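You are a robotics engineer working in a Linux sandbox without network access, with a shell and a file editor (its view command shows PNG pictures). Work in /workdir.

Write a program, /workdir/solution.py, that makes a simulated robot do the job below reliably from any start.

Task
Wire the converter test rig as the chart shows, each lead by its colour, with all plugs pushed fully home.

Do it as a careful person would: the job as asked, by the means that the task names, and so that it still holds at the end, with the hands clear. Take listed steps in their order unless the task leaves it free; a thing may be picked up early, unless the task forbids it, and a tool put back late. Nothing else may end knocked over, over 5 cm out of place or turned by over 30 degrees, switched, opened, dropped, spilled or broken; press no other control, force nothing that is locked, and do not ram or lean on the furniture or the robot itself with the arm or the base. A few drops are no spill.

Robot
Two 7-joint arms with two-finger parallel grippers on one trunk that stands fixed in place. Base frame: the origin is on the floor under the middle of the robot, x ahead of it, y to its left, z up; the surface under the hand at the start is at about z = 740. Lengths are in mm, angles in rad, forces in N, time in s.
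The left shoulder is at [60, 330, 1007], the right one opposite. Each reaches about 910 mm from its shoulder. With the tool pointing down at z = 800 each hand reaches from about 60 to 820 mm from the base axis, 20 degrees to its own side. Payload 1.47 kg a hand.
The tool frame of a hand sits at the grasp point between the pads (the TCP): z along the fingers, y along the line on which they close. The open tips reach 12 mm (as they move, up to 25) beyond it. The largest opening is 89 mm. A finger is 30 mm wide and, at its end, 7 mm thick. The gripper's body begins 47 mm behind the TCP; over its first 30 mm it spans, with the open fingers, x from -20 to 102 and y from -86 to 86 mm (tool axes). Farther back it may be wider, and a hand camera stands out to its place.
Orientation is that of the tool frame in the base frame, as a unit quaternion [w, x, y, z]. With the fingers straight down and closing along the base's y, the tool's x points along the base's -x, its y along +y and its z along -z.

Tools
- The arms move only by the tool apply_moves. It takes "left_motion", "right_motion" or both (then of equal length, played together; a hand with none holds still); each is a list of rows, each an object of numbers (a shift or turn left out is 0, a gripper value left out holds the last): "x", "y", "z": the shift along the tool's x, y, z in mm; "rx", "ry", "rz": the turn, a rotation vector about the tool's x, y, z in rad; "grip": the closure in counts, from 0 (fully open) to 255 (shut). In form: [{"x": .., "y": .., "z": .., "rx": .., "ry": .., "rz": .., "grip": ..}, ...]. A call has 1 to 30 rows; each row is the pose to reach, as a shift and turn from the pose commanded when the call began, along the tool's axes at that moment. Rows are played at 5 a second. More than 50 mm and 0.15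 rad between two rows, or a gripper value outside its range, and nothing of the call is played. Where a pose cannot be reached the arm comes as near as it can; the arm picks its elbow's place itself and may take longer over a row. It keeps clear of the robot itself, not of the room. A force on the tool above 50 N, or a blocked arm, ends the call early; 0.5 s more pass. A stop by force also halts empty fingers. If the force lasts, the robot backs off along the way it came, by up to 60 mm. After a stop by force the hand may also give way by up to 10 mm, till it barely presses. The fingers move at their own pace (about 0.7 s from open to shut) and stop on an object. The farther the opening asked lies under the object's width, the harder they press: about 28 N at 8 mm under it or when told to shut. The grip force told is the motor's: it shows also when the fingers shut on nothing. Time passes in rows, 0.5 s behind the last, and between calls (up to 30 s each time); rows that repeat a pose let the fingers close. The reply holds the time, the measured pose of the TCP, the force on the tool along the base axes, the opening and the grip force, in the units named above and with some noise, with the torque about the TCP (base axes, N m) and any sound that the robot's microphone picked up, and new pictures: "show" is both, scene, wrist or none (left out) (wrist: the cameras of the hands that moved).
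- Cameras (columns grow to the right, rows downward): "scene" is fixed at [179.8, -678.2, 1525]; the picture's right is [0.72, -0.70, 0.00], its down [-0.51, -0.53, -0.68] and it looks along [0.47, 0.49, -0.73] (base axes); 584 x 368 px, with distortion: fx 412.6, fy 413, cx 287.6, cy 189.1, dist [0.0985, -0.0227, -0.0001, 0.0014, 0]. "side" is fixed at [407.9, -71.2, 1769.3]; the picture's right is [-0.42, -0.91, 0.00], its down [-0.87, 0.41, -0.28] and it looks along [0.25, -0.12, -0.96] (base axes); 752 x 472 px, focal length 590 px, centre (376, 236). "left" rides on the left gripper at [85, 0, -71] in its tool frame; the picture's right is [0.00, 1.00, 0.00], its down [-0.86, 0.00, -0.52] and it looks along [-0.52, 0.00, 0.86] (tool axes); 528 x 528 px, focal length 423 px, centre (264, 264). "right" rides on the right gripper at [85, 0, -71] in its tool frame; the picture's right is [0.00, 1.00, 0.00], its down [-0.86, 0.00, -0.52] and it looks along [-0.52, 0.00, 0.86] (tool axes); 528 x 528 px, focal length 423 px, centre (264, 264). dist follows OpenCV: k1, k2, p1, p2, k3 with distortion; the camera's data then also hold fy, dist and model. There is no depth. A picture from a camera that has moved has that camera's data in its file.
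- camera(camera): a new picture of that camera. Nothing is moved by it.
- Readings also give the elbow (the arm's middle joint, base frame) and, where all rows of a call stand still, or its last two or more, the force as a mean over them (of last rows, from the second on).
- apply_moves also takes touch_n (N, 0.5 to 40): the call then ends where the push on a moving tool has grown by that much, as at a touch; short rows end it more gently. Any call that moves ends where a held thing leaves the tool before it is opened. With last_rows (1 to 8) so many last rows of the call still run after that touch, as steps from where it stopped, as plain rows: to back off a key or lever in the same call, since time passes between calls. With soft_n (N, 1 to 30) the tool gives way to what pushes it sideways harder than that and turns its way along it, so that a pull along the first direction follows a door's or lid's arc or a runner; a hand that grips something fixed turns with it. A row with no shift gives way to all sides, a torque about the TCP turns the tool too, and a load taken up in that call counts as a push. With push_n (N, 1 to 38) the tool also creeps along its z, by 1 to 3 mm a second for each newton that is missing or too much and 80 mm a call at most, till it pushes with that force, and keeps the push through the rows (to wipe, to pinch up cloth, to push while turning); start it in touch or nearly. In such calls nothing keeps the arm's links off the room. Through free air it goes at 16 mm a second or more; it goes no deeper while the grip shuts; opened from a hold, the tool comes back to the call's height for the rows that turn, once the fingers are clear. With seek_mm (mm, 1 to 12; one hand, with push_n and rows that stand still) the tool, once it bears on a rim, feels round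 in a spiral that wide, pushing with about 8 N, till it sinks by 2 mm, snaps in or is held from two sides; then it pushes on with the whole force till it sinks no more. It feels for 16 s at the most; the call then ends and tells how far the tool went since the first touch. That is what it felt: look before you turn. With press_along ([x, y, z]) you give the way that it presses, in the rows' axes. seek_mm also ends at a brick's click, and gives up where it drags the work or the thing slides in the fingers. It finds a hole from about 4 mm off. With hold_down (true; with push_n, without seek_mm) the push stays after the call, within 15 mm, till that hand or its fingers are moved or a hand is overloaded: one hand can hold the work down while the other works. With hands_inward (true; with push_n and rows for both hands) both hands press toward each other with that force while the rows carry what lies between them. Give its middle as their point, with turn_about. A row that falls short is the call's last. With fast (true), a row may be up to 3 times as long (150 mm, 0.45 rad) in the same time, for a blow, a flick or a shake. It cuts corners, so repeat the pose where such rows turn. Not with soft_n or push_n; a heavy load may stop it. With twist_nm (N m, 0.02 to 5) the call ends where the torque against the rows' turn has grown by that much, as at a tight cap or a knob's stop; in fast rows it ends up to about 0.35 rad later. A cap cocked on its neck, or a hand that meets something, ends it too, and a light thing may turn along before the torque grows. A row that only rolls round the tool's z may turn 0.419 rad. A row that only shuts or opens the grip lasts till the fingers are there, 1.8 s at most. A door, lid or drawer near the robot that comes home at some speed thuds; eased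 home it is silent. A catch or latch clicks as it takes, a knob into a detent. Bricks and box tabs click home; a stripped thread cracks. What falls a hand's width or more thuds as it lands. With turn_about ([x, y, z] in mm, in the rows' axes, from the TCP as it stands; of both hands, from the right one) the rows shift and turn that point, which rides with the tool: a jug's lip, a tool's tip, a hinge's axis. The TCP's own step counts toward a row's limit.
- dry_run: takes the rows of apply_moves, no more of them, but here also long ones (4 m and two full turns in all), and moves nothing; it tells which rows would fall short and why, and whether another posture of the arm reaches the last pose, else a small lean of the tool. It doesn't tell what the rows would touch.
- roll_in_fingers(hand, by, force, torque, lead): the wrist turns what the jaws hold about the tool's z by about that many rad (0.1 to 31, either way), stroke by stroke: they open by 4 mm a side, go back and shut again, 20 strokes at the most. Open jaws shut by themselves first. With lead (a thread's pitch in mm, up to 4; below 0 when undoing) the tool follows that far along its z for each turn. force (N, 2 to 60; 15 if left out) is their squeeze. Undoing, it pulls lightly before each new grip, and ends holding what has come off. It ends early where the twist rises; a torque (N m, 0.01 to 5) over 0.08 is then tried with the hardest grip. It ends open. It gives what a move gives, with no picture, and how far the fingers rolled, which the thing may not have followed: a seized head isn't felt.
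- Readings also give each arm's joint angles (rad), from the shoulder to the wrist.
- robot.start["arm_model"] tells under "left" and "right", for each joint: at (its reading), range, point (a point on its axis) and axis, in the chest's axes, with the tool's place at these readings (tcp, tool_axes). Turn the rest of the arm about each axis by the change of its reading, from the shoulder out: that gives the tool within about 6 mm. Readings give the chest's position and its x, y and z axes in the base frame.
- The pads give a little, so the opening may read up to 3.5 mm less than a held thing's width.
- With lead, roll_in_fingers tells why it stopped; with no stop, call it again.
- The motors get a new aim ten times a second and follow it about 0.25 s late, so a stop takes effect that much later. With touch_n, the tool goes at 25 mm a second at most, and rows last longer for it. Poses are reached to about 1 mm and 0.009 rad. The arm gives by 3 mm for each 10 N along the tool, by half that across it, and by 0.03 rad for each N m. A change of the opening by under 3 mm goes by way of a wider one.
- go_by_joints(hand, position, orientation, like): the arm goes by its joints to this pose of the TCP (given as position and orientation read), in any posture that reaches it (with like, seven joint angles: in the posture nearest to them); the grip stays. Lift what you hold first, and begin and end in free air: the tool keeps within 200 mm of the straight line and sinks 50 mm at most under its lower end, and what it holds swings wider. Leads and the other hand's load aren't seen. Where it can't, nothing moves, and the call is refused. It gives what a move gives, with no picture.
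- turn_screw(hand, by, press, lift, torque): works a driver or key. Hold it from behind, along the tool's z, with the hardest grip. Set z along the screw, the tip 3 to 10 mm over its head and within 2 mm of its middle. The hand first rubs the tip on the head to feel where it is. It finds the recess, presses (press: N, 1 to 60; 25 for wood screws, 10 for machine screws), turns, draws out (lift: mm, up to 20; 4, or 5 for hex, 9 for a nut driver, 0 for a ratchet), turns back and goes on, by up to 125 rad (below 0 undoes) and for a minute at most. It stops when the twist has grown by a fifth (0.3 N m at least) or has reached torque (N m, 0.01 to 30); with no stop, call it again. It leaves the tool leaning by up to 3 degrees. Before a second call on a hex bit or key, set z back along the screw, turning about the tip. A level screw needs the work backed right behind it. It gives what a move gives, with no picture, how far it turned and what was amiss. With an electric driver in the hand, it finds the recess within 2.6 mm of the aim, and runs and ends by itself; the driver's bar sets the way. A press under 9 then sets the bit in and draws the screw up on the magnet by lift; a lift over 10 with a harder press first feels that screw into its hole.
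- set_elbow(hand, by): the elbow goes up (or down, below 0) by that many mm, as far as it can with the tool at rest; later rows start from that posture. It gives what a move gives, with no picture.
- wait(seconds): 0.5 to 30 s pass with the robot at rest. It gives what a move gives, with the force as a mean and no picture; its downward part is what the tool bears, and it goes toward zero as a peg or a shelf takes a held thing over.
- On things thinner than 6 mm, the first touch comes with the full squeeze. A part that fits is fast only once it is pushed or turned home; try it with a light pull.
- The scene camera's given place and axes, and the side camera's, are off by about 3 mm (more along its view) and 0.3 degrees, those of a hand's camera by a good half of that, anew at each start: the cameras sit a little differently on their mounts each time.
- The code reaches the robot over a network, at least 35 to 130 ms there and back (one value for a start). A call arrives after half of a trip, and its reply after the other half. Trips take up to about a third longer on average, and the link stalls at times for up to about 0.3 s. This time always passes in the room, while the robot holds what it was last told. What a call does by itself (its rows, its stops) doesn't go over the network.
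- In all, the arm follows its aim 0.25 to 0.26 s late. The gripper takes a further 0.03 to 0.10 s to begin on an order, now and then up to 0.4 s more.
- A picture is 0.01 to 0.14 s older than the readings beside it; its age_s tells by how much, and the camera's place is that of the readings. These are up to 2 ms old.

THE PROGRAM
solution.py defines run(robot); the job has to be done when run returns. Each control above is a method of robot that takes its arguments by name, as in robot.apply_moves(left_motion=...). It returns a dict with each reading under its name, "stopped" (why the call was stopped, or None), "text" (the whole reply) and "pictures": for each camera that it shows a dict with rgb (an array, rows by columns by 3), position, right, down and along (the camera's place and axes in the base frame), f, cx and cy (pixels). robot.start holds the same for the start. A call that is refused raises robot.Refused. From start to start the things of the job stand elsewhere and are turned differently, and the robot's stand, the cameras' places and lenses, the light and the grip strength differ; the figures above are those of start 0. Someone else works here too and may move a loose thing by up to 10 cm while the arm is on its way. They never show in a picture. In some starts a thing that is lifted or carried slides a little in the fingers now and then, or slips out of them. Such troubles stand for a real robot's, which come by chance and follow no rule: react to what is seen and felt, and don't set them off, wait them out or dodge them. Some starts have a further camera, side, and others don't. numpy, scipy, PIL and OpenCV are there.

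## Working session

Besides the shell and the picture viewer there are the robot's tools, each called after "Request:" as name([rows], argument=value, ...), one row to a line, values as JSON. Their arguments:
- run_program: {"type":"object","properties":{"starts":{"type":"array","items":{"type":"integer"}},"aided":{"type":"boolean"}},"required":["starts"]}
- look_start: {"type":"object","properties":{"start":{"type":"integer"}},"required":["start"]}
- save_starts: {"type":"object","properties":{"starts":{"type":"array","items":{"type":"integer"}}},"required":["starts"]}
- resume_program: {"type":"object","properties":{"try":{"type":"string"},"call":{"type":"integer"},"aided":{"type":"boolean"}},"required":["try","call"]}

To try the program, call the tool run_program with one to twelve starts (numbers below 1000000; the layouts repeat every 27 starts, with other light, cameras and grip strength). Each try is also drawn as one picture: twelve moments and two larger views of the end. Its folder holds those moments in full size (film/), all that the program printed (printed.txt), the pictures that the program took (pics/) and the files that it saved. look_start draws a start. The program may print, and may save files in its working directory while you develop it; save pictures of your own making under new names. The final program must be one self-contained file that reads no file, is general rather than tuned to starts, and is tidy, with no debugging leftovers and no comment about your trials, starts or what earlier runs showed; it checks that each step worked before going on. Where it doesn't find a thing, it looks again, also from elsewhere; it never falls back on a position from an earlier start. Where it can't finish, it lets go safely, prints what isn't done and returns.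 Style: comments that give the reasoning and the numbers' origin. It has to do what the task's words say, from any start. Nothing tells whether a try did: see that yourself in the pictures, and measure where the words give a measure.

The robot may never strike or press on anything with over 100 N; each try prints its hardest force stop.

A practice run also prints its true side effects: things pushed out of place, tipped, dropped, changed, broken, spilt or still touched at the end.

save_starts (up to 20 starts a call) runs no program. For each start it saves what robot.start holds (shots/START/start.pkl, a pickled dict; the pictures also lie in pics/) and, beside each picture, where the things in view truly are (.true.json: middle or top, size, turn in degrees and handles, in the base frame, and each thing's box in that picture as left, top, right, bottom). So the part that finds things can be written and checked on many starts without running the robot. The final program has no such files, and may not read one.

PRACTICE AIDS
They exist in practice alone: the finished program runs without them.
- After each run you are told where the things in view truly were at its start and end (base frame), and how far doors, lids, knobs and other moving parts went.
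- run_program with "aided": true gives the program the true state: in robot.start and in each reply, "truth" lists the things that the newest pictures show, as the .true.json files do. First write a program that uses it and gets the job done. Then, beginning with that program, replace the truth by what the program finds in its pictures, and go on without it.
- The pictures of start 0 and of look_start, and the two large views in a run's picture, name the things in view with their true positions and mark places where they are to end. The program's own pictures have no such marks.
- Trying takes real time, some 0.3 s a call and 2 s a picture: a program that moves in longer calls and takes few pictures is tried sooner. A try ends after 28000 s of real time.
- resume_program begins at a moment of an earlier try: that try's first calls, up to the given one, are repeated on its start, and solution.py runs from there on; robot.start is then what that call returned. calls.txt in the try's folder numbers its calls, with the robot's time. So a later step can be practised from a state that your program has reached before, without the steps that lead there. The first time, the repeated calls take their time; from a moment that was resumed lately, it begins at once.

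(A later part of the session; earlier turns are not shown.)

```bash
cd /workdir; sed -n 1,330p src/e_job.py
```

```text
# ---------------------------------------------------------------------------
# The job
# ---------------------------------------------------------------------------
# Holds as (lean, camera on the pin's side, slide, cost).  Under 10 degrees of lean the
# level hand comes too near the table; over 20 the cable runs into the camera.  The
# other holds only serve to move a plug to where one of the first can be had.
PLUGGING_HOLDS = ((15, False, 0, 0), (10, False, 0, 1), (20, False, 0, 2))
MOVING_HOLDS = tuple((lean, flipped, slide, cost + abs(slide) / 4) for slide in (0, -10, -19, 10, 22)
                     for lean, flipped, cost in ((15, False, 0), (0, False, 1), (0, True, 2), (20, True, 2),
                                                 (35, False, 3), (45, True, 4), (55, False, 5), (70, True, 6),
                                                 (75, False, 7), (-20, False, 3), (-40, False, 4)))
# The deepest bite leaves the pads 0.7 mm over the board; the last two are too slight for plugging.
BITES = (5.3, 4.0, 2.7, 1.6)
# Where to look for a plug that is not where it was, in the rig frame.
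SEARCH_SPOTS = ([(-100, y, 0) for y in (-320, -160, 0, 160, 320)] + [(40, y, 50) for y in (-110, 110)]
                + [(60, y, 0) for y in (-320, 320)] + [(-250, y, 0) for y in (-300, 0, 300)]
                + [(-60, y, 0) for y in (-480, 480)])
PROBE_FORCE, PUSH_FORCES = 6.0, (20.0, 24.0, 28.0)  # a straight pin slides in at 3 N and snaps home at 11 N
ATTEMPTS = 10  # for each socket in each round
PROUD = 1.5  # against its ring, a picture tells a standing plug's height to 1 mm

Grasp = collections.namedtuple("Grasp", "cost hand held place axes way opening plugging")


class Job(Cell):
    def __init__(self, robot):
        super().__init__(robot)
        self.chart = {}  # socket: colour of the plug that belongs in it
        self.loose = {colour: [] for colour in COLOURS}  # last seen; a score of 0 marks one that may have moved
        self.takes = 0  # tries at taking a plug since the last one that worked
        self.misses = []  # places where the fingers have shut on no plug
        self.pressed = set()  # sockets whose plug a second push has shown to be home
        self.brushed = collections.Counter()  # how often each socket has been cleared of a cable
        self.random = np.random.default_rng(0)
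        self.whim = 0.0  # noise on the costs, so that a retry is not a repeat

    # --- getting to know the room ---
    def survey(self):
        """Find the rig, calibrate both hand cameras on it and note the plugs that lie before it."""
        for hand in list(self.hands.values()) * 2:  # one may have to go before the other can
            with going_on():
                self.park(hand)
        self.locate_rig()
        for hand in self.hands_for(self.rig.origin):
            self.calibrate(hand)
            for y in (0, 300) if hand.side == "left" else (0, -300):
                with going_on():
                    self.notice([self.look(self.rig.to_base((-70, y, 0)), 380, [hand], tilts=(31, 45, 60))])

    def read_wiring(self):
        """Read the chart; each look aims at where the last one found the most of it."""
        target = self.rig.to_base(CHART_ORIGIN)
        for swing, distance in itertools.product((0, 15, -15), (500, 450, 400)):
            with going_on():
                target, chart = read_chart(self.look(target, distance, swing=swing, tilts=(85, 70, 55)), self.rig)
                if chart:
                    return chart
        raise Trouble("the chart cannot be read")

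    def rig_has_moved(self):
        """Whether the rings and the standing plugs no longer show in their places."""
        for y in (-100, 100):
            with going_on():
                view = self.look(self.rig.to_base((0, y, 60)), 220, tilts=(70, 80))
                if sum(standing_height(view, self.rig, *socket) is not None for socket in self.chart.items()) >= 3:
                    return False
        return True

    # --- finding plugs ---
    def sockets_of(self, colour):
        return [name for name in self.plugged if self.plugged[name] == colour]

    def all_loose(self):
        return [plug for plugs in self.loose.values() for plug in plugs]

    def notice(self, views, wanted=None):
        """Note the loose plugs in some pictures; returns those of the wanted colour."""
        found = {}
        for colour, known in self.loose.items():
            free = 2 - len(self.sockets_of(colour))
            plugs = find_plugs(views, colour, self.rig) if free else []
            for plug in plugs:  # a plug scores 0.9 or more; a bend of cable or a shadow may reach 0.85
                plug.score -= 0.05 * sum(np.linalg.norm(plug.middle - miss) < 10 for miss in self.misses)
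            plugs = [p for p in plugs if p.score > (0.8 if colour == wanted else 0.88)
                     and np.linalg.norm(self.standing_points() - p.middle, axis=1).min(initial=99) > 10]
            found[colour] = sorted(plugs, key=lambda p: -p.score)[:free]
            others = [k for k in known if all(np.linalg.norm(k.middle - p.middle) > 25 for p in found[colour])]
            self.loose[colour] = (found[colour] + sorted(others, key=lambda p: -p.score))[:free]
        return found.get(wanted)

    def disturb(self, colour):
        for plug in self.loose[colour]:
            plug.score = 0.0

    def search(self, colour, name):
        """Loose plugs of a colour: as last seen, else from a look there, else from a look
        everywhere.  One is enough, unless the last try at taking one has failed."""
        enough = 2 - len(self.sockets_of(colour)) if self.takes > 1 else 1
        targets = [plug.middle for plug in self.loose[colour]]
        near = targets[0] if targets else self.rig.socket(name)
        for target in targets + sorted(self.rig.to_base(SEARCH_SPOTS), key=lambda spot: np.linalg.norm(spot - near)):
            if sum(plug.score > 0 for plug in self.loose[colour]) >= enough:
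                break
            with going_on():
                swing = self.whim * self.random.uniform(-8, 8)
                first = self.look(target, 300, aside=-45, swing=swing)
                self.notice([first, self.look(target, 300, [self.active], 45, swing)], colour)
        plugs = [plug for plug in self.loose[colour] if plug.score > 0]
        if not plugs:
            raise Trouble(f"no loose {colour} plug is to be seen")
        return plugs

    # --- planning ---
    def noise(self):
        return self.whim * self.random.random()

    def insertions(self, hand, held, name):
        """Ways to stand a held plug in a socket, best first, as (cost, yaw, posture)."""
        options = []
        for swing in range(-50, 51, 10):
            place, axes = upright_pose(held, self.rig.socket(name) - PIN_LENGTH * UP, self.rig.yaw + swing)
            room = self.clearance(place, axes)
            if room > 4 and hand.arm.solve(place + 60 * UP, axes) is not None:
                for strain, posture in hand.arm.postures(place, axes):
                    under = self.arm_clearance(hand.arm, posture)
                    if under > 10:
                        cost = max(0, 12 - room) + max(0, 20 - under) / 4 + abs(swing) / 20 + 4 * strain
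                        options.append((cost + self.noise(), self.rig.yaw + swing, posture))
        return sorted(options, key=lambda option: option[0])

    def grasps(self, plug, hands, holds):
        """Ways to take a plug that leave the hand room, best first; reach is not yet checked."""
        others = [p.spine() for p in self.all_loose() if np.linalg.norm(p.middle - plug.middle) > 8]
        others = np.array(others).reshape(-1, 3)
        level, plugging, found = np.cross(UP, plug.axis) + (0, 1e-4, 0), holds is PLUGGING_HOLDS, []
        for (lean, flipped, slide, cost), roll, opening in itertools.product(holds, range(0, 360, 20), PADS):
            for bite in BITES[:2] if plugging else BITES:
                held = held_plug(lean, bite, flipped, slide)
                place, axes = pose_for(held, plug.middle, plug.axis, turn(plug.axis * np.radians(roll)) @ level)
                if axes[2, 2] < 0.1 and is_pinched(held) and self.pad_clearance(place, axes, opening) > -0.5:
                    break
            else:
                continue
            room = self.clearance(place, axes, opening)
            if room < (3 if plugging else 1):
                continue
            # The way out leads square off the plug and upward, in the plane of the pads.
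            way = 0.5 * UP - unit(axes[:, 2] - plug.axis * (plug.axis @ axes[:, 2]))
            way = unit(way - axes[:, 1] * (way @ axes[:, 1]))
            crowd = 3 * max(0, BODY_RADIUS + 2 - hand_distance(place, axes, opening, others)) + (opening < OPENING)
            total = cost + crowd + 10 * abs(axes[2, 1]) + 2 * (BITES[0] - bite) + max(0, 8 - room)
            found += [Grasp(total + 2 * (hand is not self.active) + self.noise(),
                            hand, held, place, axes, way, opening, plugging) for hand in hands]
        return sorted(found, key=lambda grasp: grasp.cost)

    def in_reach(self, grasp):
        """Whether the way to a grasp is free and the arm can go it."""
        places = grasp.place + np.outer((0, 12, 25, 45, 80), grasp.way)
        return (all(self.clearance(place, grasp.axes, grasp.opening) > 0 for place in places[1:-1])
                and all(self.reach(grasp.hand, place, grasp.axes) is not None for place in places[[0, -1]]))

    def plugging_grasp(self, plug, hands, name, known):
        """The best grasp from which a plug can go straight into a socket, or None.
        known remembers what each hold costs at the socket."""
        best = None
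        for grasp in self.grasps(plug, hands, PLUGGING_HOLDS):
            if best and grasp.cost > best.cost:
                break
            key = grasp.hand.side, round(grasp.held.axis[2], 2)
            if key not in known:
                known[key] = min((way[0] for way in self.insertions(grasp.hand, grasp.held, name)), default=np.inf)
            if grasp.cost + known[key] < (best.cost if best else np.inf) and self.in_reach(grasp):
                best = grasp._replace(cost=grasp.cost + known[key])
        return best

    def plan(self, plugs, name):
        """The plug to take and the grasp for it.  The plug nearer to the socket goes
        first, as it drags the other the least."""
        plans, known, hands = [], {}, self.hands.values()
        for plug in plugs:
            grasp = (self.plugging_grasp(plug, hands, name, known)
                     or next(filter(self.in_reach, self.grasps(plug, hands, MOVING_HOLDS)), None))
            if grasp:
                distance = np.linalg.norm(plug.middle - self.rig.socket(name))
                doubt = max(0, 0.88 - plug.score)
                plans.append((grasp.cost + distance / 10 + 30 * (not grasp.plugging) + 500 * doubt, plug, grasp))
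        if not plans:
            raise Trouble("the hand finds no room to take the plug")
        return min(plans, key=lambda plan: plan[0])[1:]

    # --- taking and laying down ---
    def study(self, grasp, colour, plug):
        """Measure a plug from two close pictures, taken either side of the way in."""
        hand, aside = grasp.hand, 38 * heading(bearing(grasp.axes[:, 1]))

        def drawback(place):
            sights = np.linspace(place + grasp.axes @ CAMERA_PLACE, plug.spine(), 30, axis=1)
            hidden = np.mean([hand_distance(place, grasp.axes, OPENING, sight[8:]) < 1 for sight in sights])
            return hidden + 3 * (min(self.clearance(place, grasp.axes), self.pad_clearance(place, grasp.axes)) < 8)

        # Drawn back along its x, the hand gets its fingers out of the camera's way.
        middles = [grasp.place + 70 * grasp.way + lift * UP - back * grasp.axes[:, 0]
                   for back in (0, 30, 60) for lift in (0, 30, 60)]
        middle = min(middles, key=lambda m: drawback(m + aside) + drawback(m - aside))
        places = sorted((middle + aside, middle - aside), key=lambda place: np.linalg.norm(place - hand.arm.shoulder))
        self.travel(hand, places[0], grasp.axes, OPENING)
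        views = [self.snap(hand)]
        hand.play(places[1], grasp.axes, 40.0)  # any baseline serves, so falling short does no harm
        views.append(self.snap(hand))
        plugs = self.notice(views, colour)
        if not plugs:
            raise Trouble(f"the {colour} plug is no longer where it was")
        return refine_plug(views, colour, self.rig, min(plugs, key=lambda p: np.linalg.norm(p.middle - plug.middle)))

    def take(self, colour, name):
        """Find a plug and lift it; True if it is held so that it can go into the socket."""
        self.takes += 1
        plug, grasp = self.plan(self.search(colour, name), name)
        for _ in range(3):
            before = grasp
            plug, grasp = self.plan([self.study(grasp, colour, plug)], name)
            if (grasp.hand is before.hand and np.linalg.norm(grasp.place - before.place) < 25
                    and np.linalg.norm(turn_between(grasp.axes, before.axes)) < 0.45):
                break
        else:  # two grasps take turns at being the best
            self.travel(grasp.hand, grasp.place + 80 * grasp.way, grasp.axes, OPENING)
        hand = grasp.hand
        # Near the rig the fingers feel their way from farther off, past standing plugs and cables.
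        out = 22 if self.rig.distance(plug.middle, skip=("table", "board")) > 30 else 60
        hand.move(grasp.place + out * grasp.way, grasp.axes, opening=grasp.opening)
        if hand.feel(grasp.place - hand.place, 2 + self.takes, step=2.5):
            hand.move(hand.place + 0.5 * grasp.way)
        short = (hand.measured()[0] - grasp.place) @ grasp.way
        if short > 4.5:
            raise Trouble(f"the fingers met something {short:.0f} mm short of the {colour} plug")
        width = hand.open_to(0)
        if not hand.grips():
            self.misses.append(plug.middle)
            raise Trouble(f"the fingers shut to {width} mm, not on the {colour} plug")
        self.takes = 0
        # The pads have centred the plug; the picture corrects the rest.
        view = self.snap(hand)
        held = plug.seen_from(*view.tool_pose())
        hand.held = Plug(held.middle * (1, 0, 1), held.axis * (1, 0, 1))
        self.loose[colour] = [p for p in self.loose[colour] if np.linalg.norm(p.middle - plug.middle) > 15]
        self.disturb(colour)
        # A wider grip has caught a cable as well; a short one holds by the pads' corners only.
        sound = grasp.plugging and width < 2 * BODY_RADIUS + 1.3 and short < 2.5
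        fit = sound and fit_held([view], hand.held, 0.7)
        hand.move(hand.place + max(out, 40) * grasp.way, step=15)
        if sound and not fit:  # a module or a cable may have been in the camera's way
            fit = fit_held([self.snap(hand)], hand.held, 2.0)
        if fit:
            hand.held, hand.marks = fit
        return bool(fit)

    def resting_pose(self, hand, spot, yaw):
        """A pose that sets the held plug down at a spot as flat as the hand allows, or None."""
        for rise, side in itertools.product((0, -20, 20, -40, -60), (90, -90)):
            place, axes = pose_for(hand.held, spot + 50 * UP, heading(yaw, rise), heading(yaw + side))
            underside = hand.held.moved(place, axes).spine()[2:] - BODY_RADIUS * UP
            place[2] += spot[2] - np.vstack([underside, place + PADS[OPENING] @ axes.T])[:, 2].min()
            if axes[2, 2] < 0 and self.clearance(place, axes) > 6 and self.reach(hand, place, axes) is not None:
                return place, axes
        return None

    def lay_down(self, hand, colour, name, away=50):
        """Put the held plug on a free part of the board from which it can go into its
        socket, at least so far away from where it is now."""
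        here, socket = hand.held.moved(*hand.measured()).middle, self.rig.socket(name)
        ends = [self.rig.socket(n) for n in self.sockets_of(colour)] + [p.middle for p in self.loose[colour]]
        anchor = ends[0] if ends else socket
        if self.sockets_of(colour):  # the shortest cable is 290 mm long and spends 80 of them on its bend at the socket
            rows, reach = (-160, -120), max(210, np.linalg.norm((here - anchor)[:2]))
        else:  # the other plug comes to rest up to 80 mm away, and is to lie clear of the rig as well
            rows, reach = (-170,), np.inf
        spots = self.rig.to_base([(x, y, 0) for x in rows for y in range(-360, 361, 30)])
        spots = [s for s in spots if np.linalg.norm((s - anchor)[:2]) < reach and np.linalg.norm((s - here)[:2]) > away
                 and all(np.linalg.norm(s - p.middle) > 50 for p in self.all_loose())]
        spots.sort(key=lambda s: np.linalg.norm(s - here) + np.linalg.norm(s - socket) + 20 * self.noise())
        choice, known = None, {}
        for spot, swing in itertools.product(spots, (0, -35, 35)):
            yaw = bearing(spot - anchor - 60 * heading(self.rig.yaw)) + swing  # as its cable would have it
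            pose = self.resting_pose(hand, spot, yaw)
            if pose:
                choice = choice or pose
                # Let go, a plug is drawn back some 20 mm by its cable and swings to either side.
                outcomes = [Plug(spot - 20 * heading(yaw) + BODY_RADIUS * UP, heading(yaw + off)) for off in (-25, 25)]
                if all(self.plugging_grasp(plug, self.hands.values(), name, known) for plug in outcomes):
                    choice = pose
                    break
        if not choice:
            raise Trouble(f"there is no place to lay the {colour} plug down")
        self.travel(hand, choice[0] + 30 * UP, choice[1], OPENING)
        hand.feel(-34 * UP, 3, step=3)
        self.let_go(hand, colour)
        hand.move(hand.place + 50 * UP, step=15)

    def let_go(self, hand, colour):
        """Open the fingers and remember where the plug was held last."""
        plug = hand.held.moved(*hand.measured())
        self.loose[colour].insert(0, Plug(np.append(plug.middle[:2], self.rig.origin[2]), plug.axis))
        hand.held = None
        hand.open_to(OPENING)

    # --- plugging in ---
    def carry(self, hand, name):
        """Stand the held plug 35 mm over its socket, coming from the front, where no
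        cable arches.  Returns the yaw of the fingers."""
        socket, depth = self.rig.socket(name), SOCKETS[name][0]
        options = self.insertions(hand, hand.held, name)
        options.sort(key=lambda option: option[0] + np.abs(option[2] - hand.angles()).max())
        # Ways in, each by its corner as (height, distance before the socket).  A plug that is nearly there needs none.
        ways = [[(35, 60 + depth)], [(35, 35 + depth)], [(70, 20)]]
        if np.linalg.norm(hand.held.moved(*hand.measured()).at(PIN_TIP) - socket - 35 * UP) < 25:
            ways.insert(0, [])
        for (_, yaw, posture), way in itertools.product(options[:6], ways):
            tips = [socket + height * UP - back * heading(yaw) for height, back in way + [(35, 0)]]
            goals = [hand.arm.solve(*upright_pose(hand.held, tip, yaw), like=posture) for tip in tips]
            if all(goal is not None and np.abs(goal - posture).max() < 1 for goal in goals):
                postures = self.route(hand, goals)
                if postures:
                    hand.glide(postures)
                    return yaw
        raise Trouble(f"the hand has no free way to {name}")

    def has_slipped(self, hand, view):
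        """A plug that stays put in the fingers keeps its rim to 1 px and its back to 2 px."""
```

```bash
cd /workdir; sed -n 330,610p src/e_job.py
```

```text
        """A plug that stays put in the fingers keeps its rim to 1 px and its back to 2 px."""
        if not hand.grips():
            raise Trouble("the plug has left the fingers")
        fit = fit_held([view], hand.held, 4.0)
        return not fit or (np.abs(fit[1] - hand.marks)[:2].max(1) > (1.5, 2.6)).any()

    def measure_hold(self, hand, view):
        views, start = [view], hand.place
        for side in (-1, 1):
            hand.move(start + 10 * UP + 12 * side * hand.axes[:, 1])
            views.append(self.snap(hand))
        fit = fit_held(views, hand.held, 4.0)
        if not fit:
            raise Trouble("the plug has slid out of its place in the fingers")
        hand.held, hand.marks = fit

    def find_hole(self, hand, name, yaw, view, doubt):
        """Set the pin down where the hole most likely is, until it sinks in.  The hole
        draws it in from 1 mm off, so each miss rules out that much.  The pin is lifted
        between tries: dragged over the panel, the plug would turn in the fingers."""
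        def tip_in(pose):
            return pose[0] + pose[1] @ hand.held.at(PIN_TIP)

        ring = find_ring(view, self.rig, name)
        # Aim by what this one picture shows, so that the arm's own errors drop out.
        aim = (self.rig.socket(name) if ring is None else ring) + tip_in(hand.measured()) - tip_in(view.tool_pose())
        grid = pixel_grid(6, 6, 0.25)
        distance = np.linalg.norm(grid, axis=1)
        belief = np.exp(-0.5 * (distance / doubt) ** 2) + 0.05 * np.exp(-0.5 * (distance / doubt / 2) ** 2)
        for count in range(9):
            offset = grid[cv2.GaussianBlur(belief.reshape(49, 49), (0, 0), 3).argmax()]  # the arm scatters by 0.7 mm
            hand.move(*upright_pose(hand.held, aim + np.append(offset, 2 + 2 * doubt), yaw), step=15)
            hand.sounds.clear()
            hand.feel(-(22 + 2 * doubt) * UP, PROBE_FORCE)
            if -7 < (tip_in(hand.measured()) - aim)[2] < -2.5:  # a pin that enters askew rubs
                hand.feel(-12 * UP, PROBE_FORCE + 3)
            landed = tip_in(hand.measured()) - aim
            if landed[2] < -7:
                # A pin in the hole stops at the catch.  Going all the way, the plug was not upright.
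                return hand.grips() and (landed[2] > 1 - PIN_LENGTH or "snap" in hand.sounds)
            belief *= 1 - 0.9 * np.exp(-np.linalg.norm(grid - landed[:2], axis=1) ** 4)
            hand.move(hand.place + 4 * UP)
            if count % 3 == 1 and self.has_slipped(hand, self.snap(hand)):
                break
        return False

    def push_home(self, hand, colour, name, yaw, forces):
        """Push the plug down, let go and draw back; returns its height as it then looks."""
        self.plugged[name], hand.held = colour, None
        self.pressed.discard(name)
        for k, force in enumerate(forces):
            if k:  # a canted pin jams; let go, it straightens in its hole
                hand.move(hand.place + 2 * UP)
                hand.open_to(0)
            lost = not hand.grips()
            if not lost:
                hand.feel(-(14 + force) * UP, force, step=2)  # the level hand gives by 1 mm for each newton
            hand.open_to(OPENING - 2)
            if lost or "snap" in hand.sounds:
                break
        hand.move(hand.place - 45 * hand.axes[:, 2], step=15)
        height = standing_height(self.snap(hand), self.rig, name, colour)
        away = hand.place - (30 + SOCKETS[name][0]) * heading(yaw) + 30 * UP
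        hand.glide([hand.arm.bend(hand.angles(), np.zeros(3), away)])
        if height == EMPTY or lost and height is None:
            del self.plugged[name]
            raise Trouble(f"the {colour} plug has not stayed in its socket")
        return height

    def insert(self, hand, colour, name):
        """Plug in the held plug."""
        doubt = 1.0
        for _ in range(4):
            yaw = self.carry(hand, name)
            view = self.snap(hand)
            if self.has_slipped(hand, view):
                print(f"The {colour} plug has slid in the fingers.")
                self.measure_hold(hand, view)
            elif self.find_hole(hand, name, yaw, view, doubt):
                height = self.push_home(hand, colour, name, yaw, PUSH_FORCES)
                if "snap" not in hand.sounds or (height or 0) > PROUD:
                    self.press(colour, name, height)
                return
            else:
                hand.move(hand.place + 30 * UP, step=15)
            doubt = 2.0
        raise Trouble(f"the {colour} pin does not find the hole of {name}")

    def grip_standing(self, name, height):
        """Grip a plug that stands in its socket: (hand, hold, yaw of the fingers)."""
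        held = held_plug(15, BITES[0], slide=-2)  # a higher grip makes sure that the pads stay off the panel
        colour = self.plugged.pop(name)  # the plug is no obstacle to its own grip
        options = [(cost, yaw, hand) for hand in self.hands.values()
                   for cost, yaw, _ in self.insertions(hand, held, name)]
        self.plugged[name] = colour
        if not options:
            raise Trouble(f"no hand gets at the plug in {name}")
        _, yaw, hand = min(options, key=lambda option: option[0] + 2 * (option[2] is not self.active))
        place, axes = upright_pose(held, self.rig.socket(name) + (max(height or 0, 0) - PIN_LENGTH) * UP, yaw)
        self.travel(hand, place - 55 * axes[:, 2], axes, OPENING)
        hand.feel(place - hand.place, 4, step=4)
        hand.sounds.clear()
        hand.open_to(0)
        if not hand.grips():
            if height is None:  # neither seen nor felt
                del self.plugged[name]
            raise Trouble(f"the fingers find no plug in {name}")
        return hand, held, yaw

    def press(self, colour, name, height):
        """Give a standing plug another push."""
        hand, _, yaw = self.grip_standing(name, height)
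        height = self.push_home(hand, colour, name, yaw, PUSH_FORCES[1:])
        if (height or 0) <= PROUD:
            self.pressed.add(name)
        elif self.brushed[name] < 2:
            print(f"The plug in {name} stands {height} mm proud and is plugged in anew.")
            self.brush(colour, name, height)
        else:
            raise Trouble(f"the plug in {name} still stands {height} mm proud")

    def pull_out(self, name, height):
        """Draw a plug out of its socket: (hand, yaw of the fingers)."""
        hand, held, yaw = self.grip_standing(name, height)
        stopped = hand.feel(55 * UP, PUSH_FORCES[-1], step=3)
        if "pop" in hand.sounds or hand.grips() and not stopped:
            del self.plugged[name]
            hand.held = held
        if stopped or not hand.grips():
            raise Trouble(f"the plug does not come out of {name} with the fingers")
        return hand, yaw

    def brush(self, colour, name, height):
        """A cable under its shoulder keeps a plug from going home.  Pull the plug out, let
        its pin push whatever lies round the hole beyond the ring, and plug it in again."""
        self.brushed[name] += 1
        hand, yaw = self.pull_out(name, height)
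        self.measure_hold(hand, self.snap(hand))
        over = self.rig.socket(name) + 1.2 * UP  # well under the top of a 3.5 mm cable
        hand.move(*upright_pose(hand.held, over + 10 * UP, yaw), step=15)
        for side, reach in itertools.product((0, 180, 90, 270), (0, RING_OUTER + 1.5)):
            hand.feel(upright_pose(hand.held, over + reach * heading(yaw + side), yaw)[0] - hand.place, 3, step=3)
        hand.move(hand.place + 30 * UP, step=15)
        self.insert(hand, colour, name)

    def hoist(self, colour, name):
        """Free a plug that cannot be seen or taken: pull the lead's other plug out of the
        socket `name`, lift the whole lead off the rig and lay it out along the board."""
        hand, _ = self.pull_out(name, 0)
        # 440 mm up, the longest lead hangs clear of the standing plugs, some 70 mm ahead of the hand.
        side = -np.sign(SOCKETS[name][1]) * 60
        for spot in self.rig.to_base([(-20, SOCKETS[name][1], 440), (-130, side, 440), (-200, side, 440)]):
            with going_on():
                self.travel(hand, spot, attitude(bearing(spot - hand.arm.shoulder), 60), OPENING)
        if not hand.grips():
            raise Trouble("the plug has left the fingers")
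        self.loose[colour] = [Plug(self.rig.to_base((-130, side, 0)), -UP)]
        self.lay_down(hand, colour, name, away=150)
        if hand.sounds.count("pop") > 1:  # it has caught another lead and pulled that out too
            self.check()

    # --- the whole ---
    def recover(self, colour, name):
        """Get the hand empty and clear after a step has gone wrong."""
        hand = self.active
        self.disturb(colour)
        if not hand:
            return
        with going_on():
            if hand.held and hand.grips():
                if self.room_along(hand, [hand.angles()] * 2) < 20:
                    hand.move(hand.place + 30 * UP, step=15)
                self.lay_down(hand, colour, name)
        with going_on():
            if hand.held:
                if hand.grips():
                    hand.feel(-150 * UP, 3, step=5)  # set it down where it is rather than drop it
                self.let_go(hand, colour)
            elif hand.reading("width") < NARROW_OPENING - 2:
                hand.open_to(OPENING)
            if self.room_along(hand, [hand.angles()] * 2) < 20:
                hand.move(hand.place - 45 * hand.axes[:, 2], step=15)

    def wire(self, name):
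        """One attempt at getting the right plug into a socket."""
        barred = IN_FRONT_OF.get(name) in self.plugged
        name = IN_FRONT_OF[name] if barred else name
        colour = self.chart[name]
        try:
            if barred:
                print(f"Taking the plug out of {name}, where it bars the way to the socket behind.")
                self.lay_down(self.pull_out(name, 0)[0], colour, name)
            elif self.takes >= 3 and self.sockets_of(colour):
                print(f"Lifting the {colour} lead clear.")
                self.takes = 0
                self.hoist(colour, self.sockets_of(colour)[0])
            elif self.take(colour, name):
                self.insert(self.active, colour, name)
                print(f"The {colour} plug is in {name}.")
            else:
                print(f"Moving the {colour} plug to a better place.")
                self.lay_down(self.active, colour, name)
        except Trouble as trouble:
            print(f"{name}: {trouble}.")
            self.recover(colour, name)

    def heights(self):
        """How far the right plug stands out of each socket, None where none shows.  One plug
        can hide another, so the sockets still in doubt get a look from either side."""
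        seen = {name: [] for name in self.chart}
        for swing, y in itertools.product((0, 30, -30), (-130, 0, 130)):
            doubtful = [name for name, heights in seen.items() if not heights or np.median(heights) > PROUD]
            if any(abs(SOCKETS[name][1] - y) < 70 for name in doubtful):
                with going_on():
                    view = self.look(self.rig.to_base((0, y, 60)), 220, swing=swing, tilts=(70, 80))
                    for name, colour in self.chart.items():
                        height = standing_height(view, self.rig, name, colour)
                        seen[name] += [] if height is None else [height]
        return {name: np.median(heights) if heights else None for name, heights in seen.items()}

    def check(self):
        """Look at all sockets and press each plug that does not look home.  Returns the
        sockets that are not done and whether a hand has touched any plug."""
        faults, touched = [], False
        for name, height in self.heights().items():
            if height == EMPTY or height is None and name not in self.plugged:
                self.plugged.pop(name, None)
                faults.append(name)
                continue
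            colour = self.plugged[name] = self.chart[name]
            if name not in self.pressed if height is None else height > PROUD:
                touched = True
                try:
                    self.press(colour, name, height)
                except Trouble as trouble:
                    print(f"{name}: {trouble}.")
                    self.recover(colour, name)
                    faults.append(name)
        return faults, touched

    def do(self):
        """Returns the sockets that are not done."""
        self.survey()
        self.chart = self.read_wiring()
        # The leads that go to the back row come first, and each is plugged in at its outer end first.
        leads = {colour: [name for name in self.chart if self.chart[name] == colour] for colour in COLOURS}
        order = [name for names in sorted(leads.values(), key=lambda names: -max(SOCKETS[n][0] for n in names))
                 for name in sorted(names, key=lambda n: -abs(SOCKETS[n][1]))]
        for last_round in (False, False, False, True):
            self.misses.clear()
            attempts = dict.fromkeys(order, 0)
            while name := next((n for n in order if n not in self.plugged and attempts[n] < ATTEMPTS), None):
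                # More leads would only add to a tangle, so no socket is passed over before the last round.
                if not last_round and not self.plugged.keys() >= set(order[:order.index(name)]):
                    break
                self.whim, self.takes = min(attempts[name], 3), min(attempts[name], self.takes)
                if attempts[name] % 4 == 3 and self.rig_has_moved():
                    print("The rig is not where it was.")
                    self.survey()
                self.wire(name)
                attempts[name] += 1
            faults, touched = self.check()
            if not faults and not touched:
                break
        return faults


def run(robot):
    job = Job(robot)
    try:
        faults = job.do()
    except Trouble as trouble:
        print(f"Giving up: {trouble}.")
        faults = [name for name in SOCKETS if name not in job.plugged]
    if job.active:
        with going_on():
            job.park(job.active)
    print("Not done: " + ", ".join(faults) if faults else "All ten plugs are home.")
```

```bash
cd /workdir; cat src/a_model.py src/d_cell.py
```

```text
"""Wire the converter test rig: five patch leads, ten banana plugs.

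The plugs lie flat and the sockets face up, so every plug has to be turned by a
right angle.  A hand takes it by the body, leaning a little over the cable, and
then lies down nearly level over the rig, which stands the plug upright.  The
hand camera finds the plug, the grip and the socket; the force sensor finds the
board, the panel and the hole.

Units: mm, N, s; angles in degrees unless they are joint angles.
"""
import collections
import contextlib
import itertools

import cv2
import numpy as np
from scipy.optimize import least_squares
from scipy.spatial.transform import Rotation

UP = np.array([0.0, 0.0, 1.0])

# ---------------------------------------------------------------------------
# The kit, measured from close pictures.  Rig frame: the origin lies on the
# board under the middle of the front row of sockets; x runs to the back of the
# rig, y to the left and z up.
# ---------------------------------------------------------------------------
SOCKETS = {
    "SUPPLY +": (0, 170, 62), "SUPPLY -": (0, 130, 62),
    "AMMETER A": (0, 73, 52), "AMMETER COM": (0, 33, 52),
    "CONVERTER IN +": (55, -25, 46), "CONVERTER IN -": (0, -25, 46),
    "CONVERTER OUT +": (55, -75, 46), "CONVERTER OUT -": (0, -75, 46),
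    "LOAD 1": (0, -133, 42), "LOAD 2": (0, -173, 42),
}
# The level hand comes from the front, so a plug in the front row bars the way to the socket behind it.
IN_FRONT_OF = {"CONVERTER IN +": "CONVERTER IN -", "CONVERTER OUT +": "CONVERTER OUT -"}
RING_INNER, RING_OUTER = 7.0, 9.5  # radii of the ring printed round each hole
# Solid parts as (lowest corner, highest corner).
SOLIDS = {
    "table": ((-600, -900, -60), (400, 900, -8)),
    "board": ((-200, -390, -8), (150, 390, 0)),
    "plinth": ((-38, -206, 0), (110, 206, 12)),
    "supply": ((-26, 105, 0), (98, 195, 62)),
    "ammeter": ((-26, 11, 0), (98, 95, 52)),
    "converter": ((-26, -100, 0), (98, 0, 46)),
    "load": ((-26, -195, 0), (98, -111, 42)),
    "resistor": ((45, -188, 0), (73, -118, 72)),
    "chart": ((155, -380, 0), (350, 380, 265)),  # all the room in which it may stand
}
# The chart is a full-size plan of the rig on a card that leans back, somewhere behind it.
CHART_ORIGIN, CHART_SLOPE = (260, 0, 119), 60
BOARD_HEIGHT = 748.0  # first guess only: the stated table height plus the board

# A plug, along its axis from its middle towards the pin.
PIN_TIP, SHOULDER, BODY_END, TAIL_END = 27.5, 10.5, -17.5, -27.5
BODY_RADIUS, PIN_RADIUS = 6.0, 2.0
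TAIL_RADII = (4.0, 2.7)  # at the body and at the cable
PIN_LENGTH = PIN_TIP - SHOULDER
EMPTY = np.inf  # how far its plug stands out of an empty socket
PIN_BALL = 26.1  # from behind, the pin's end looks like a ball round this point

COLOURS = ("black", "red", "yellow", "green", "blue")
# Hue of each plastic as r, g, b over the largest of the three, once the board's
# grey has been made neutral.  That takes out the light and the camera's cast.
HUES = {"red": (1, 0.31, 0.27), "yellow": (1, 0.85, 0.25),
        "green": (0.41, 1, 0.53), "blue": (0.34, 0.53, 1)}
# Parts of the rig that have a lead's colour: the ammeter, the resistor, the supply's
# display and the shadow in the slot between converter and load.
CAMOUFLAGE = {"yellow": [((-27, 10, 11), (99, 96, 53))], "green": [((44, -189, 42), (74, -117, 73))],
              "black": [((54, 122, 62), (80, 178, 64)), ((-26, -111, 12), (98, -100, 44))]}

# The hand camera in the tool frame: its place and, as rows, right, down, along.
CAMERA_PLACE = np.array([85.0, 0.0, -70.4])
CAMERA_AXES = np.array([[0, 1, 0], [-0.856, 0, -0.517], [-0.517, 0, 0.856]])
# A finger pad spans x = -15..15 and ends at z = 25.3 when nearly shut (found by
# touching the board).
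PAD_HALF, PAD_END = 15.0, 25.3
# The rest of the hand in the tool frame, measured with the other hand's camera:
# palm, housing, the block on its back, camera, camera stalk, wrist.
HAND_BOXES = (((-21, -53, -77), (32, 53, -45)), ((-33, -51, -150), (38, 51, -77)),
              ((-55, -21, -119), (-29, 21, -76)), ((69, -13, -97), (108, 13, -62)),
              ((36, -6, -122), (80, 6, -85)), ((-45, -45, -290), (45, 45, -150)))


class Trouble(Exception):
    """A step did not work; the message says what was seen or felt."""


@contextlib.contextmanager
def going_on():
    """For a step that may fail without ending the job: say what went wrong and go on."""
    try:
        yield
    except Trouble as trouble:
        print(f"Going on, although {trouble}.")


def unit(v):
    v = np.asarray(v, float)
    return v / np.maximum(np.linalg.norm(v, axis=-1, keepdims=True), 1e-9)


def turn(vector):
    """Matrix of a rotation vector in rad."""
    return Rotation.from_rotvec(vector).as_matrix()


def turn_between(a, b):
    """Rotation vector, in the axes of frame a, that takes a to b."""
    return Rotation.from_matrix(a.T @ b).as_rotvec()


def heading(yaw, rise=0.0):
    """Unit vector(s) with the given bearing and elevation."""
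    yaw, rise = np.broadcast_arrays(np.radians(yaw), np.radians(rise))
    return np.stack([np.cos(yaw) * np.cos(rise), np.sin(yaw) * np.cos(rise), np.sin(rise)], -1)


def bearing(v):
    return float(np.degrees(np.arctan2(v[1], v[0])))


def wrap(angle):
    return (angle + 180.0) % 360.0 - 180.0


def attitude(yaw, tilt):
    """Tool axes with the camera's side towards yaw and the fingers swung from
    straight down towards that side by tilt."""
    x, z = heading(yaw, tilt), heading(yaw, tilt - 90.0)
    return np.column_stack([x, np.cross(z, x), z])


def ramp(x, zero, one):
    return np.clip((x - zero) / (one - zero), 0.0, 1.0)


def box_corners(low, high):
    return np.array(np.meshgrid(*zip(low, high)), float).reshape(3, -1).T


def box_distance(points, low, high):
    """Signed distance of points from a box; negative inside."""
    low, high = np.asarray(low, float), np.asarray(high, float)
    q = np.abs(points - (low + high) / 2) - (high - low) / 2
    return np.linalg.norm(np.maximum(q, 0), axis=-1) + np.minimum(q.max(-1), 0)


class Rig:
    """Where the rig stands."""

    def __init__(self, origin, yaw):
        self.origin, self.yaw = np.array(origin, float), float(yaw)
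        self.axes = turn(UP * np.radians(yaw))

    def to_base(self, points):
        return np.asarray(points, float) @ self.axes.T + self.origin

    def to_rig(self, points):
        return (np.asarray(points, float) - self.origin) @ self.axes

    def socket(self, name):
        return self.to_base(SOCKETS[name])

    def floor(self, point):
        """Height of the board under a point, or of the table beside the board."""
        low, high = SOLIDS["board"]
        local = self.to_rig(point)[:2]
        return self.origin[2] + (high if (local > low[:2]).all() and (local < high[:2]).all() else low)[2]

    def distance(self, points, skip=()):
        """Distance of points from the nearest solid part."""
        local = self.to_rig(points)
        return np.min([box_distance(local, *box) for name, box in SOLIDS.items() if name not in skip], axis=0)

    def hides(self, eye, points):
        """Which points have a solid part between them and the eye."""
        start = self.to_rig(eye)
        step = self.to_rig(points) - start
        step = np.where(np.abs(step) < 1e-6, 1e-6, step)
        hidden = np.zeros(step.shape[:-1], bool)
        for low, high in SOLIDS.values():
            a, b = (np.add(low, 1.5) - start) / step, (np.add(high, -1.5) - start) / step
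            enter, leave = np.minimum(a, b).max(-1), np.maximum(a, b).min(-1)
            hidden |= (enter < leave) & (enter < 1) & (leave > 0)
        return hidden


class Plug:
    """A plug's middle and the direction in which its pin points."""

    def __init__(self, middle, axis, score=0.0):
        self.middle, self.axis, self.score = np.array(middle, float), unit(axis), score

    def at(self, along):
        return self.middle + along * self.axis

    def spine(self):
        """Points along the plug, from tail to tip."""
        return self.middle + np.linspace(TAIL_END, PIN_TIP, 12)[:, None] * self.axis

    def moved(self, place, axes):
        return Plug(place + axes @ self.middle, axes @ self.axis, self.score)

    def seen_from(self, place, axes):
        return Plug(axes.T @ (self.middle - place), axes.T @ self.axis, self.score)


def standing_plug(socket, height=0.0):
    """A plug in a socket, with its shoulder this far above the panel."""
    return Plug(socket + (SHOULDER + height) * UP, -UP)


# ---------------------------------------------------------------------------
# Getting about and looking
# ---------------------------------------------------------------------------
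# The pads stand 7 mm off a plug on either side, or 3 mm where it has close neighbours.
OPENING, NARROW_OPENING, WIDE_OPENING = 26.0, 18.0, 89.0
PADS, HULL = ({opening: hand_points(opening)[k] for opening in (OPENING, NARROW_OPENING)} for k in (0, 1))
# The cable of a lead that is plugged in arches up to 200 mm over the rig.
LOOPS = ((-60, -260, 0), (150, 260, 240))


class Cell:
    """The robot and what it knows of the room.  One hand works while the other is parked."""

    def __init__(self, robot):
        self.robot, self.readings = robot, robot.start
        self.hands = {side: Hand(self, side) for side in ("left", "right")}
        self.active, self.rig = None, None
        self.mounts = {side: np.zeros(6) for side in self.hands}
        self.whites = {side: np.full(3, 135.0, np.float32) for side in self.hands}
        self.sightings = []  # (view, sockets in the rig frame, their pixels)
        self.plugged = {}  # socket: colour of the plug in it

    def standing_points(self):
        """Points along the plugs that stand in their sockets."""
        points = [self.rig.socket(name) + h * UP for name in self.plugged for h in range(0, 45, 6)]
        return np.array(points).reshape(-1, 3)

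    def clearance(self, place, axes, opening=OPENING):
        """Room round the hand; the pads alone may touch the board or a panel."""
        return min(self.rig.distance(place + HULL[opening] @ axes.T).min(),
                   hand_distance(place, axes, opening, self.standing_points()) - BODY_RADIUS)

    def pad_clearance(self, place, axes, opening=OPENING):
        return self.rig.distance(place + PADS[opening] @ axes.T).min()

    def arm_clearance(self, arm, postures):
        return (self.rig.distance(arm.forward(postures)[2]) - arm.BALLS[:, 2]).min()

    def reach(self, hand, place, axes):
        """A posture for a pose that keeps the arm off the table, or None."""
        for _, posture in hand.arm.postures(place, axes):
            if not self.rig or self.arm_clearance(hand.arm, posture) > 10:
                return posture
        return None

    def room_along(self, hand, postures):
        """The least room that arm, hand and held plug have along a chain of postures."""
        postures = in_between(postures)
        room = [self.arm_clearance(hand.arm, postures) + 5]
        for place, axes in zip(*hand.arm.forward(postures)[:2]):
            room += [self.clearance(place, axes), self.pad_clearance(place, axes)]
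            if hand.held:
                spine = hand.held.moved(place, axes).spine()
                apart = np.linalg.norm(spine[:, None] - self.standing_points(), axis=2).min(initial=np.inf)
                room += [self.rig.distance(spine).min() - BODY_RADIUS, apart - 2 * BODY_RADIUS]
        return min(room)

    def route(self, hand, goals):
        """Postures that lead through the goals, or None if there is no free way: straight
        to the first goal if that leaves room, else over the lowest arch that does."""
        arm, first = hand.arm, hand.angles()
        if not self.rig:
            return goals
        about = hand.held.middle if hand.held else np.zeros(3)
        tcp, tool, _ = arm.forward([first, goals[0]])
        ends = tcp + tool @ about
        at_start = self.room_along(hand, [first, first])
        wanted = min(15.0, at_start - 2, self.room_along(hand, goals + goals[-1:]) - 2)
        room, best = -np.inf, None
        for level in ends[:, 2].min() + np.array([0, 40, 80, 130, 190]):
            corners = [first] + [arm.bend(q, about, np.append(p[:2], level))
                                 for q, p in zip((first, goals[0]), ends) if p[2] < level - 5] + goals[:1]
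            slack = 15 if hand.held else 40  # a held plug has a cable to drag
            postures = [q for a, b in zip(corners, corners[1:]) for q in arm.stages(a, b, about, slack)] + goals[1:]
            room, best = max((room, best), (self.room_along(hand, [first] + postures), postures), key=lambda r: r[0])
            if room >= wanted:
                break
        return best if room > min(3.0, at_start - 1) else None

    def travel(self, hand, place, axes, opening):
        """A long move.  The fingers make it at the narrower of their two openings."""
        if self.active not in (None, hand):
            self.park(self.active)
        posture = self.reach(hand, place, axes)
        postures = None if posture is None else self.route(hand, [posture])
        if postures is None:
            raise Trouble(f"the {hand.side} hand has no free way to {np.round(place)}")
        self.active = hand
        if not hand.held and hand.reading("width") > opening + 3:
            hand.open_to(opening)
        hand.glide(postures)
        if not hand.held and hand.reading("width") < opening - 3:
            hand.open_to(opening)

    def park(self, hand):
        """Ahead of its own shoulder and outward, a hand is out of the other's way and high over the table."""
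        place = hand.arm.shoulder + (340, np.sign(hand.arm.shoulder[1]) * 130, 30)
        self.travel(hand, place, attitude(bearing(place - hand.arm.shoulder), 0), hand.reading("width"))
        self.active = None

    def hands_for(self, point):
        """Both hands, the handier first.  A change of hands is worth 150 mm of reach."""
        return sorted(self.hands.values(),
                      key=lambda hand: np.linalg.norm(point - hand.arm.shoulder) - 150 * (hand is self.active))

    def snap(self, hand):
        picture = self.robot.camera(camera=hand.side)["pictures"][hand.side]
        view = View(picture, hand.side, hand.reading("width"), self.mounts[hand.side])
        if self.rig:
            self.whites[hand.side] = view.balance(self.rig, self.whites[hand.side])
        return view

    def look(self, target, distance, hands=None, aside=0.0, swing=0.0, tilts=(20, 31, 45, 60, 75)):
        """A picture of a point, from the first tilt within reach; at 31 the camera looks
        straight down.  swing turns the hand from the shoulder's line, aside shifts it."""
        for hand, tilt in itertools.product(hands or self.hands_for(target), tilts):
            axes = attitude(bearing(target - hand.arm.shoulder) + swing, tilt)
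            sight = unit(axes @ (CAMERA_AXES[2] - 0.1 * CAMERA_AXES[1]))  # above the middle, clear of the fingers
            place = target - distance * sight - axes @ CAMERA_PLACE + aside * axes[:, 1]
            place[2] = max(place[2], BOARD_HEIGHT + 170)
            among_loops = self.rig and self.plugged and box_distance(self.rig.to_rig(place), *LOOPS) < 0
            if not among_loops and self.reach(hand, place, axes) is not None:
                self.travel(hand, place, axes, WIDE_OPENING)
                return self.snap(hand)
        raise Trouble(f"no hand can look at {np.round(target)}")

    def locate_rig(self):
        """Find the rig in the fixed cameras, or else by a sweep of the table, then by its rings."""
        for spot in (None, (650, -200), (650, 150), (650, -550), (450, -200)):
            self.rig, self.sightings = None, []
            with going_on():
                if spot:
                    views = [self.look(np.append(spot, BOARD_HEIGHT), 480)]
                else:
                    views = [View(self.robot.camera(camera=name)["pictures"][name], name)
                             for name in self.robot.start["pictures"] if name not in self.hands]
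                score, self.rig = find_rig_roughly(views)
                if score < 0.45:
                    raise Trouble("the rig does not show from here")
                view = self.look(self.rig.to_base((25, 0, 50)), 340, tilts=(31, 45, 60))
                count, self.rig = align_rings(view, self.rig)
                if count >= (3 if self.plugged else 5):  # plugs and their cables cover rings
                    self.learn(view)
                    return
        raise Trouble("the rig is nowhere to be seen")

    def learn(self, view):
        """Fit the rig's place and both cameras' mounts to all the rings seen so far."""
        rings = {name: find_ring(view, self.rig, name) for name in SOCKETS}
        rings = {name: middle for name, middle in rings.items() if middle is not None}
        if not rings:
            return
        self.sightings.append((view, [SOCKETS[name] for name in rings], view.project(list(rings.values()))))
        spread = np.tile([1.8] * 3 + [0.003] * 3, 2)  # the stated error of a hand camera's mount

        def misfit(x):
            errors = [x[4:] / spread, [(x[2] - BOARD_HEIGHT) / 10]]
            for seen, sockets, pixels in self.sightings:
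                seen.remount(x[4:10] if seen.camera == "left" else x[10:])
                errors.append((seen.project(Rig(x[:3], x[3]).to_base(sockets)) - pixels).ravel() / 0.4)
            return np.concatenate(errors)

        start = np.r_[self.rig.origin, self.rig.yaw, self.mounts["left"], self.mounts["right"]]
        x = least_squares(misfit, start, loss="soft_l1", x_scale=np.r_[1, 1, 1, 0.3, spread]).x
        self.rig, self.mounts = Rig(x[:3], x[3]), {"left": x[4:10], "right": x[10:]}
        view.remount(self.mounts[view.camera])

    def calibrate(self, hand):
        """Seen from three sides, the rings tell an error of the mount from one of the rig's place."""
        targets = self.rig.to_base([(0, y, 50) for y in ((100, 160) if hand.side == "left" else (-50, -150))])
        for distance, swing, tilts in ((200, 20, (70,)), (250, -60, (31, 45, 60)), (250, 60, (20, 31, 45, 60))):
            for share, target in itertools.product((1.0, 0.5), targets):
                with contextlib.suppress(Trouble):  # out of reach: a nearer socket or a smaller swing will do
                    self.learn(self.look(target, distance, [hand], swing=share * swing, tilts=tilts))
                    break
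```

```bash
cd /workdir; grep -l "refused" runs/*/printed.txt | while read f; do echo $f $(grep -c refused $f); done; grep -h "refused" runs/*/printed.txt | cut -c1-260 | sort | uniq -c | sort -rn | head -12; grep -n -B3 -A6 refused runs/021_start125/printed.txt | cut -c1-220 | head -40
```

```text
runs/014_start16/printed.txt 1
runs/016_start20/printed.txt 1
runs/021_start125/printed.txt 4
      2 LOAD 2: the right arm refused a move: it found no way there; nothing moved.
      2 Going on, although the right arm refused a move: it found no way there; nothing moved.
      1 CONVERTER IN +: the right arm refused a move: it found no way there; nothing moved.
      1 AMMETER A: the right arm refused a move: it found no way there; nothing moved.
10-The red plug is in SUPPLY +.
11-The red plug is in AMMETER A.
12-The blue plug has slid in the fingers.
13:LOAD 2: the right arm refused a move: it found no way there; nothing moved.
14:Going on, although the right arm refused a move: it found no way there; nothing moved.
15:LOAD 2: the right arm refused a move: it found no way there; nothing moved.
16:Going on, although the right arm refused a move: it found no way there; nothing moved.
17-The blue plug has slid in the fingers.
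18-The blue plug is in LOAD 2.
19-The blue plug is in CONVERTER OUT -.
20-All ten plugs are home.
```

```bash
cd /workdir; ls runs/021_start125; wc -l runs/021_start125/calls.txt; head -c 600 runs/021_start125/calls.txt; cat dev/trace.py | head -60
```

```text
calls.txt
film
film.png
pics
printed.txt
solution.py
396 runs/021_start125/calls.txt
1 3.7 s go_by_joints
2 7.2 s go_by_joints
3 7.9 s go_by_joints
4 8.7 s go_by_joints
5 8.7 s camera
6 8.8 s camera
7 11.4 s go_by_joints
8 11.5 s camera
9 13.4 s go_by_joints
10 15.1 s go_by_joints
11 15.1 s camera
12 17.2 s go_by_joints
13 19.1 s go_by_joints
14 19.1 s camera
15 23.6 s go_by_joints
16 23.6 s camera
17 26.2 s go_by_joints
18 26.2 s camera
19 28.5 s go_by_joints
20 28.7 s camera
21 30.9 s go_by_joints
22 32.2 s go_by_joints
23 34.3 s go_by_joints
24 35.9 s go_by_joints
25 36.0 s camera
26 38.1 s go_by_joints
27 40.1 s go_by_joints
28 40.2 s camera
29 44.3 s go_by_joints
30 44.3 
# ---- dev only ----
import pickle as _pk, time as _tm, traceback as _tb
class _Tr:
    def __init__(s, r):
        s._r=r; s.start=r.start; s.Refused=r.Refused; s.n=0; s.f=open('trace.txt','w'); s.log=[]
    def __getattr__(s,name):
        fn=getattr(s._r,name)
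        def call(**kw):
            s.n+=1
            try: r=fn(**kw)
            except s.Refused as e:
                s.f.write(f"{s.n} {name} REFUSED {e}\n"); s.f.flush(); raise
            line=f"{s.n} {name}"
            if name=='camera':
                line+=' '+kw['camera']
            elif name=='dry_run':
                line+=' '+r['text'][:200].replace('\n',' ')
            else:
                sides=[x for x in('left','right') if x+'_motion' in kw or kw.get('hand')==x]
                for x in sides:
                    line+=f" {x[0].upper()} n={len(kw.get(x+'_motion',[]))} t={r['time_s']} p={np.round(r[x+'_position']).astype(int).tolist()} q={np.round(r[x+'_joint angles'],2).tolist()} e={int(r[x+'_elbow'][2])} w={r[x+'_width']} F={r[x+'_ft_force']}"
                known=('position','orientation','ft_force','ft_torque','width','grip_force','joint angles','elbow')
                ex={k:v for k,v in r.items() if k not in('text','pictures','time_s','chest position','chest axes','truth','stops so far') and k.split('_',1)[-1] not in known and v is not None and 'joints allow' not in k and not k.startswith('stopped in') and not k.endswith('mean force')}
                if ex: line+=' '+str(ex)[:330]
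            s.f.write(line+'\n'); s.f.flush()
            s.log.append((s.n,name,kw,{k:v for k,v in r.items() if k!='pictures'}))
            return r
        return call
_run=run
def run(robot):
    np.set_printoptions(precision=1, suppress=True, linewidth=200, legacy="1.25")
    t=_Tr(robot)
    import builtins
    _p=builtins.print
    def pr(*a,**k):
        _p(*a,**k); _p('   #',*a,file=t.f); t.f.flush()
    globals()['print']=pr
    def note(*a): _p('   >',*a,file=t.f); t.f.flush()
    J=[None]
    def fmt(x):
        job=J[0]
        if isinstance(x,Plug):
            if abs(x.middle[2])<100: return f"held{x.middle.round(1)} lean{np.degrees(np.arcsin(x.axis[2])):.1f}/{x.axis[1]:.2f}"
            return f"P{job.rig.to_rig(x.middle).round(1)} y{wrap(bearing(x.axis)-job.rig.yaw):.0f} r{np.degrees(np.arcsin(x.axis[2])):.0f} s{x.score:.2f}"
        if isinstance(x,Grasp): return f"G({x.hand.side[0]} c{x.cost:.1f} lean{np.degrees(np.arcsin(x.held.axis[2])):.0f}{'F' if x.held.axis[0]>0 else ''} o{x.opening:.0f} {'plug' if x.plugging else 'MOVE'})"
        if isinstance(x,np.ndarray): return str(x.round(1).tolist())
        if isinstance(x,(list,tuple)): return '['+', '.join(fmt(v) for v in x)+']'
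        if isinstance(x,dict): return '{'+', '.join(f'{k}:{fmt(v)}' for k,v in x.items())+'}'
        if isinstance(x,float): return f'{x:.1f}'
        return str(x)
    def wrapm(cls,name,extra=None):
        f=getattr(cls,name)
        def g(self,*a,**k):
            J[0]=self; t0=_tm.time(); r=f(self,*a,**k); note(name,fmt(r),extra(self,*a) if extra else '',f'({_tm.time()-t0:.0f}s)'); return r
        setattr(cls,name,g)
    for n in('hoist','search','plan','study','take','carry','has_slipped','find_hole','heights','check'): wrapm(Job,n)
    wrapm(Job,'push_home',lambda j,h,*a:[x for x in h.sounds if x!='None'])
    wrapm(Job,'calibrate',lambda j,h:f"{j.rig.origin.round(2).tolist()} {j.rig.yaw:.2f} {(j.mounts[h.side]*[1,1,1,1e3,1e3,1e3]).round(1).tolist()}")
    def wrapf(name):
```

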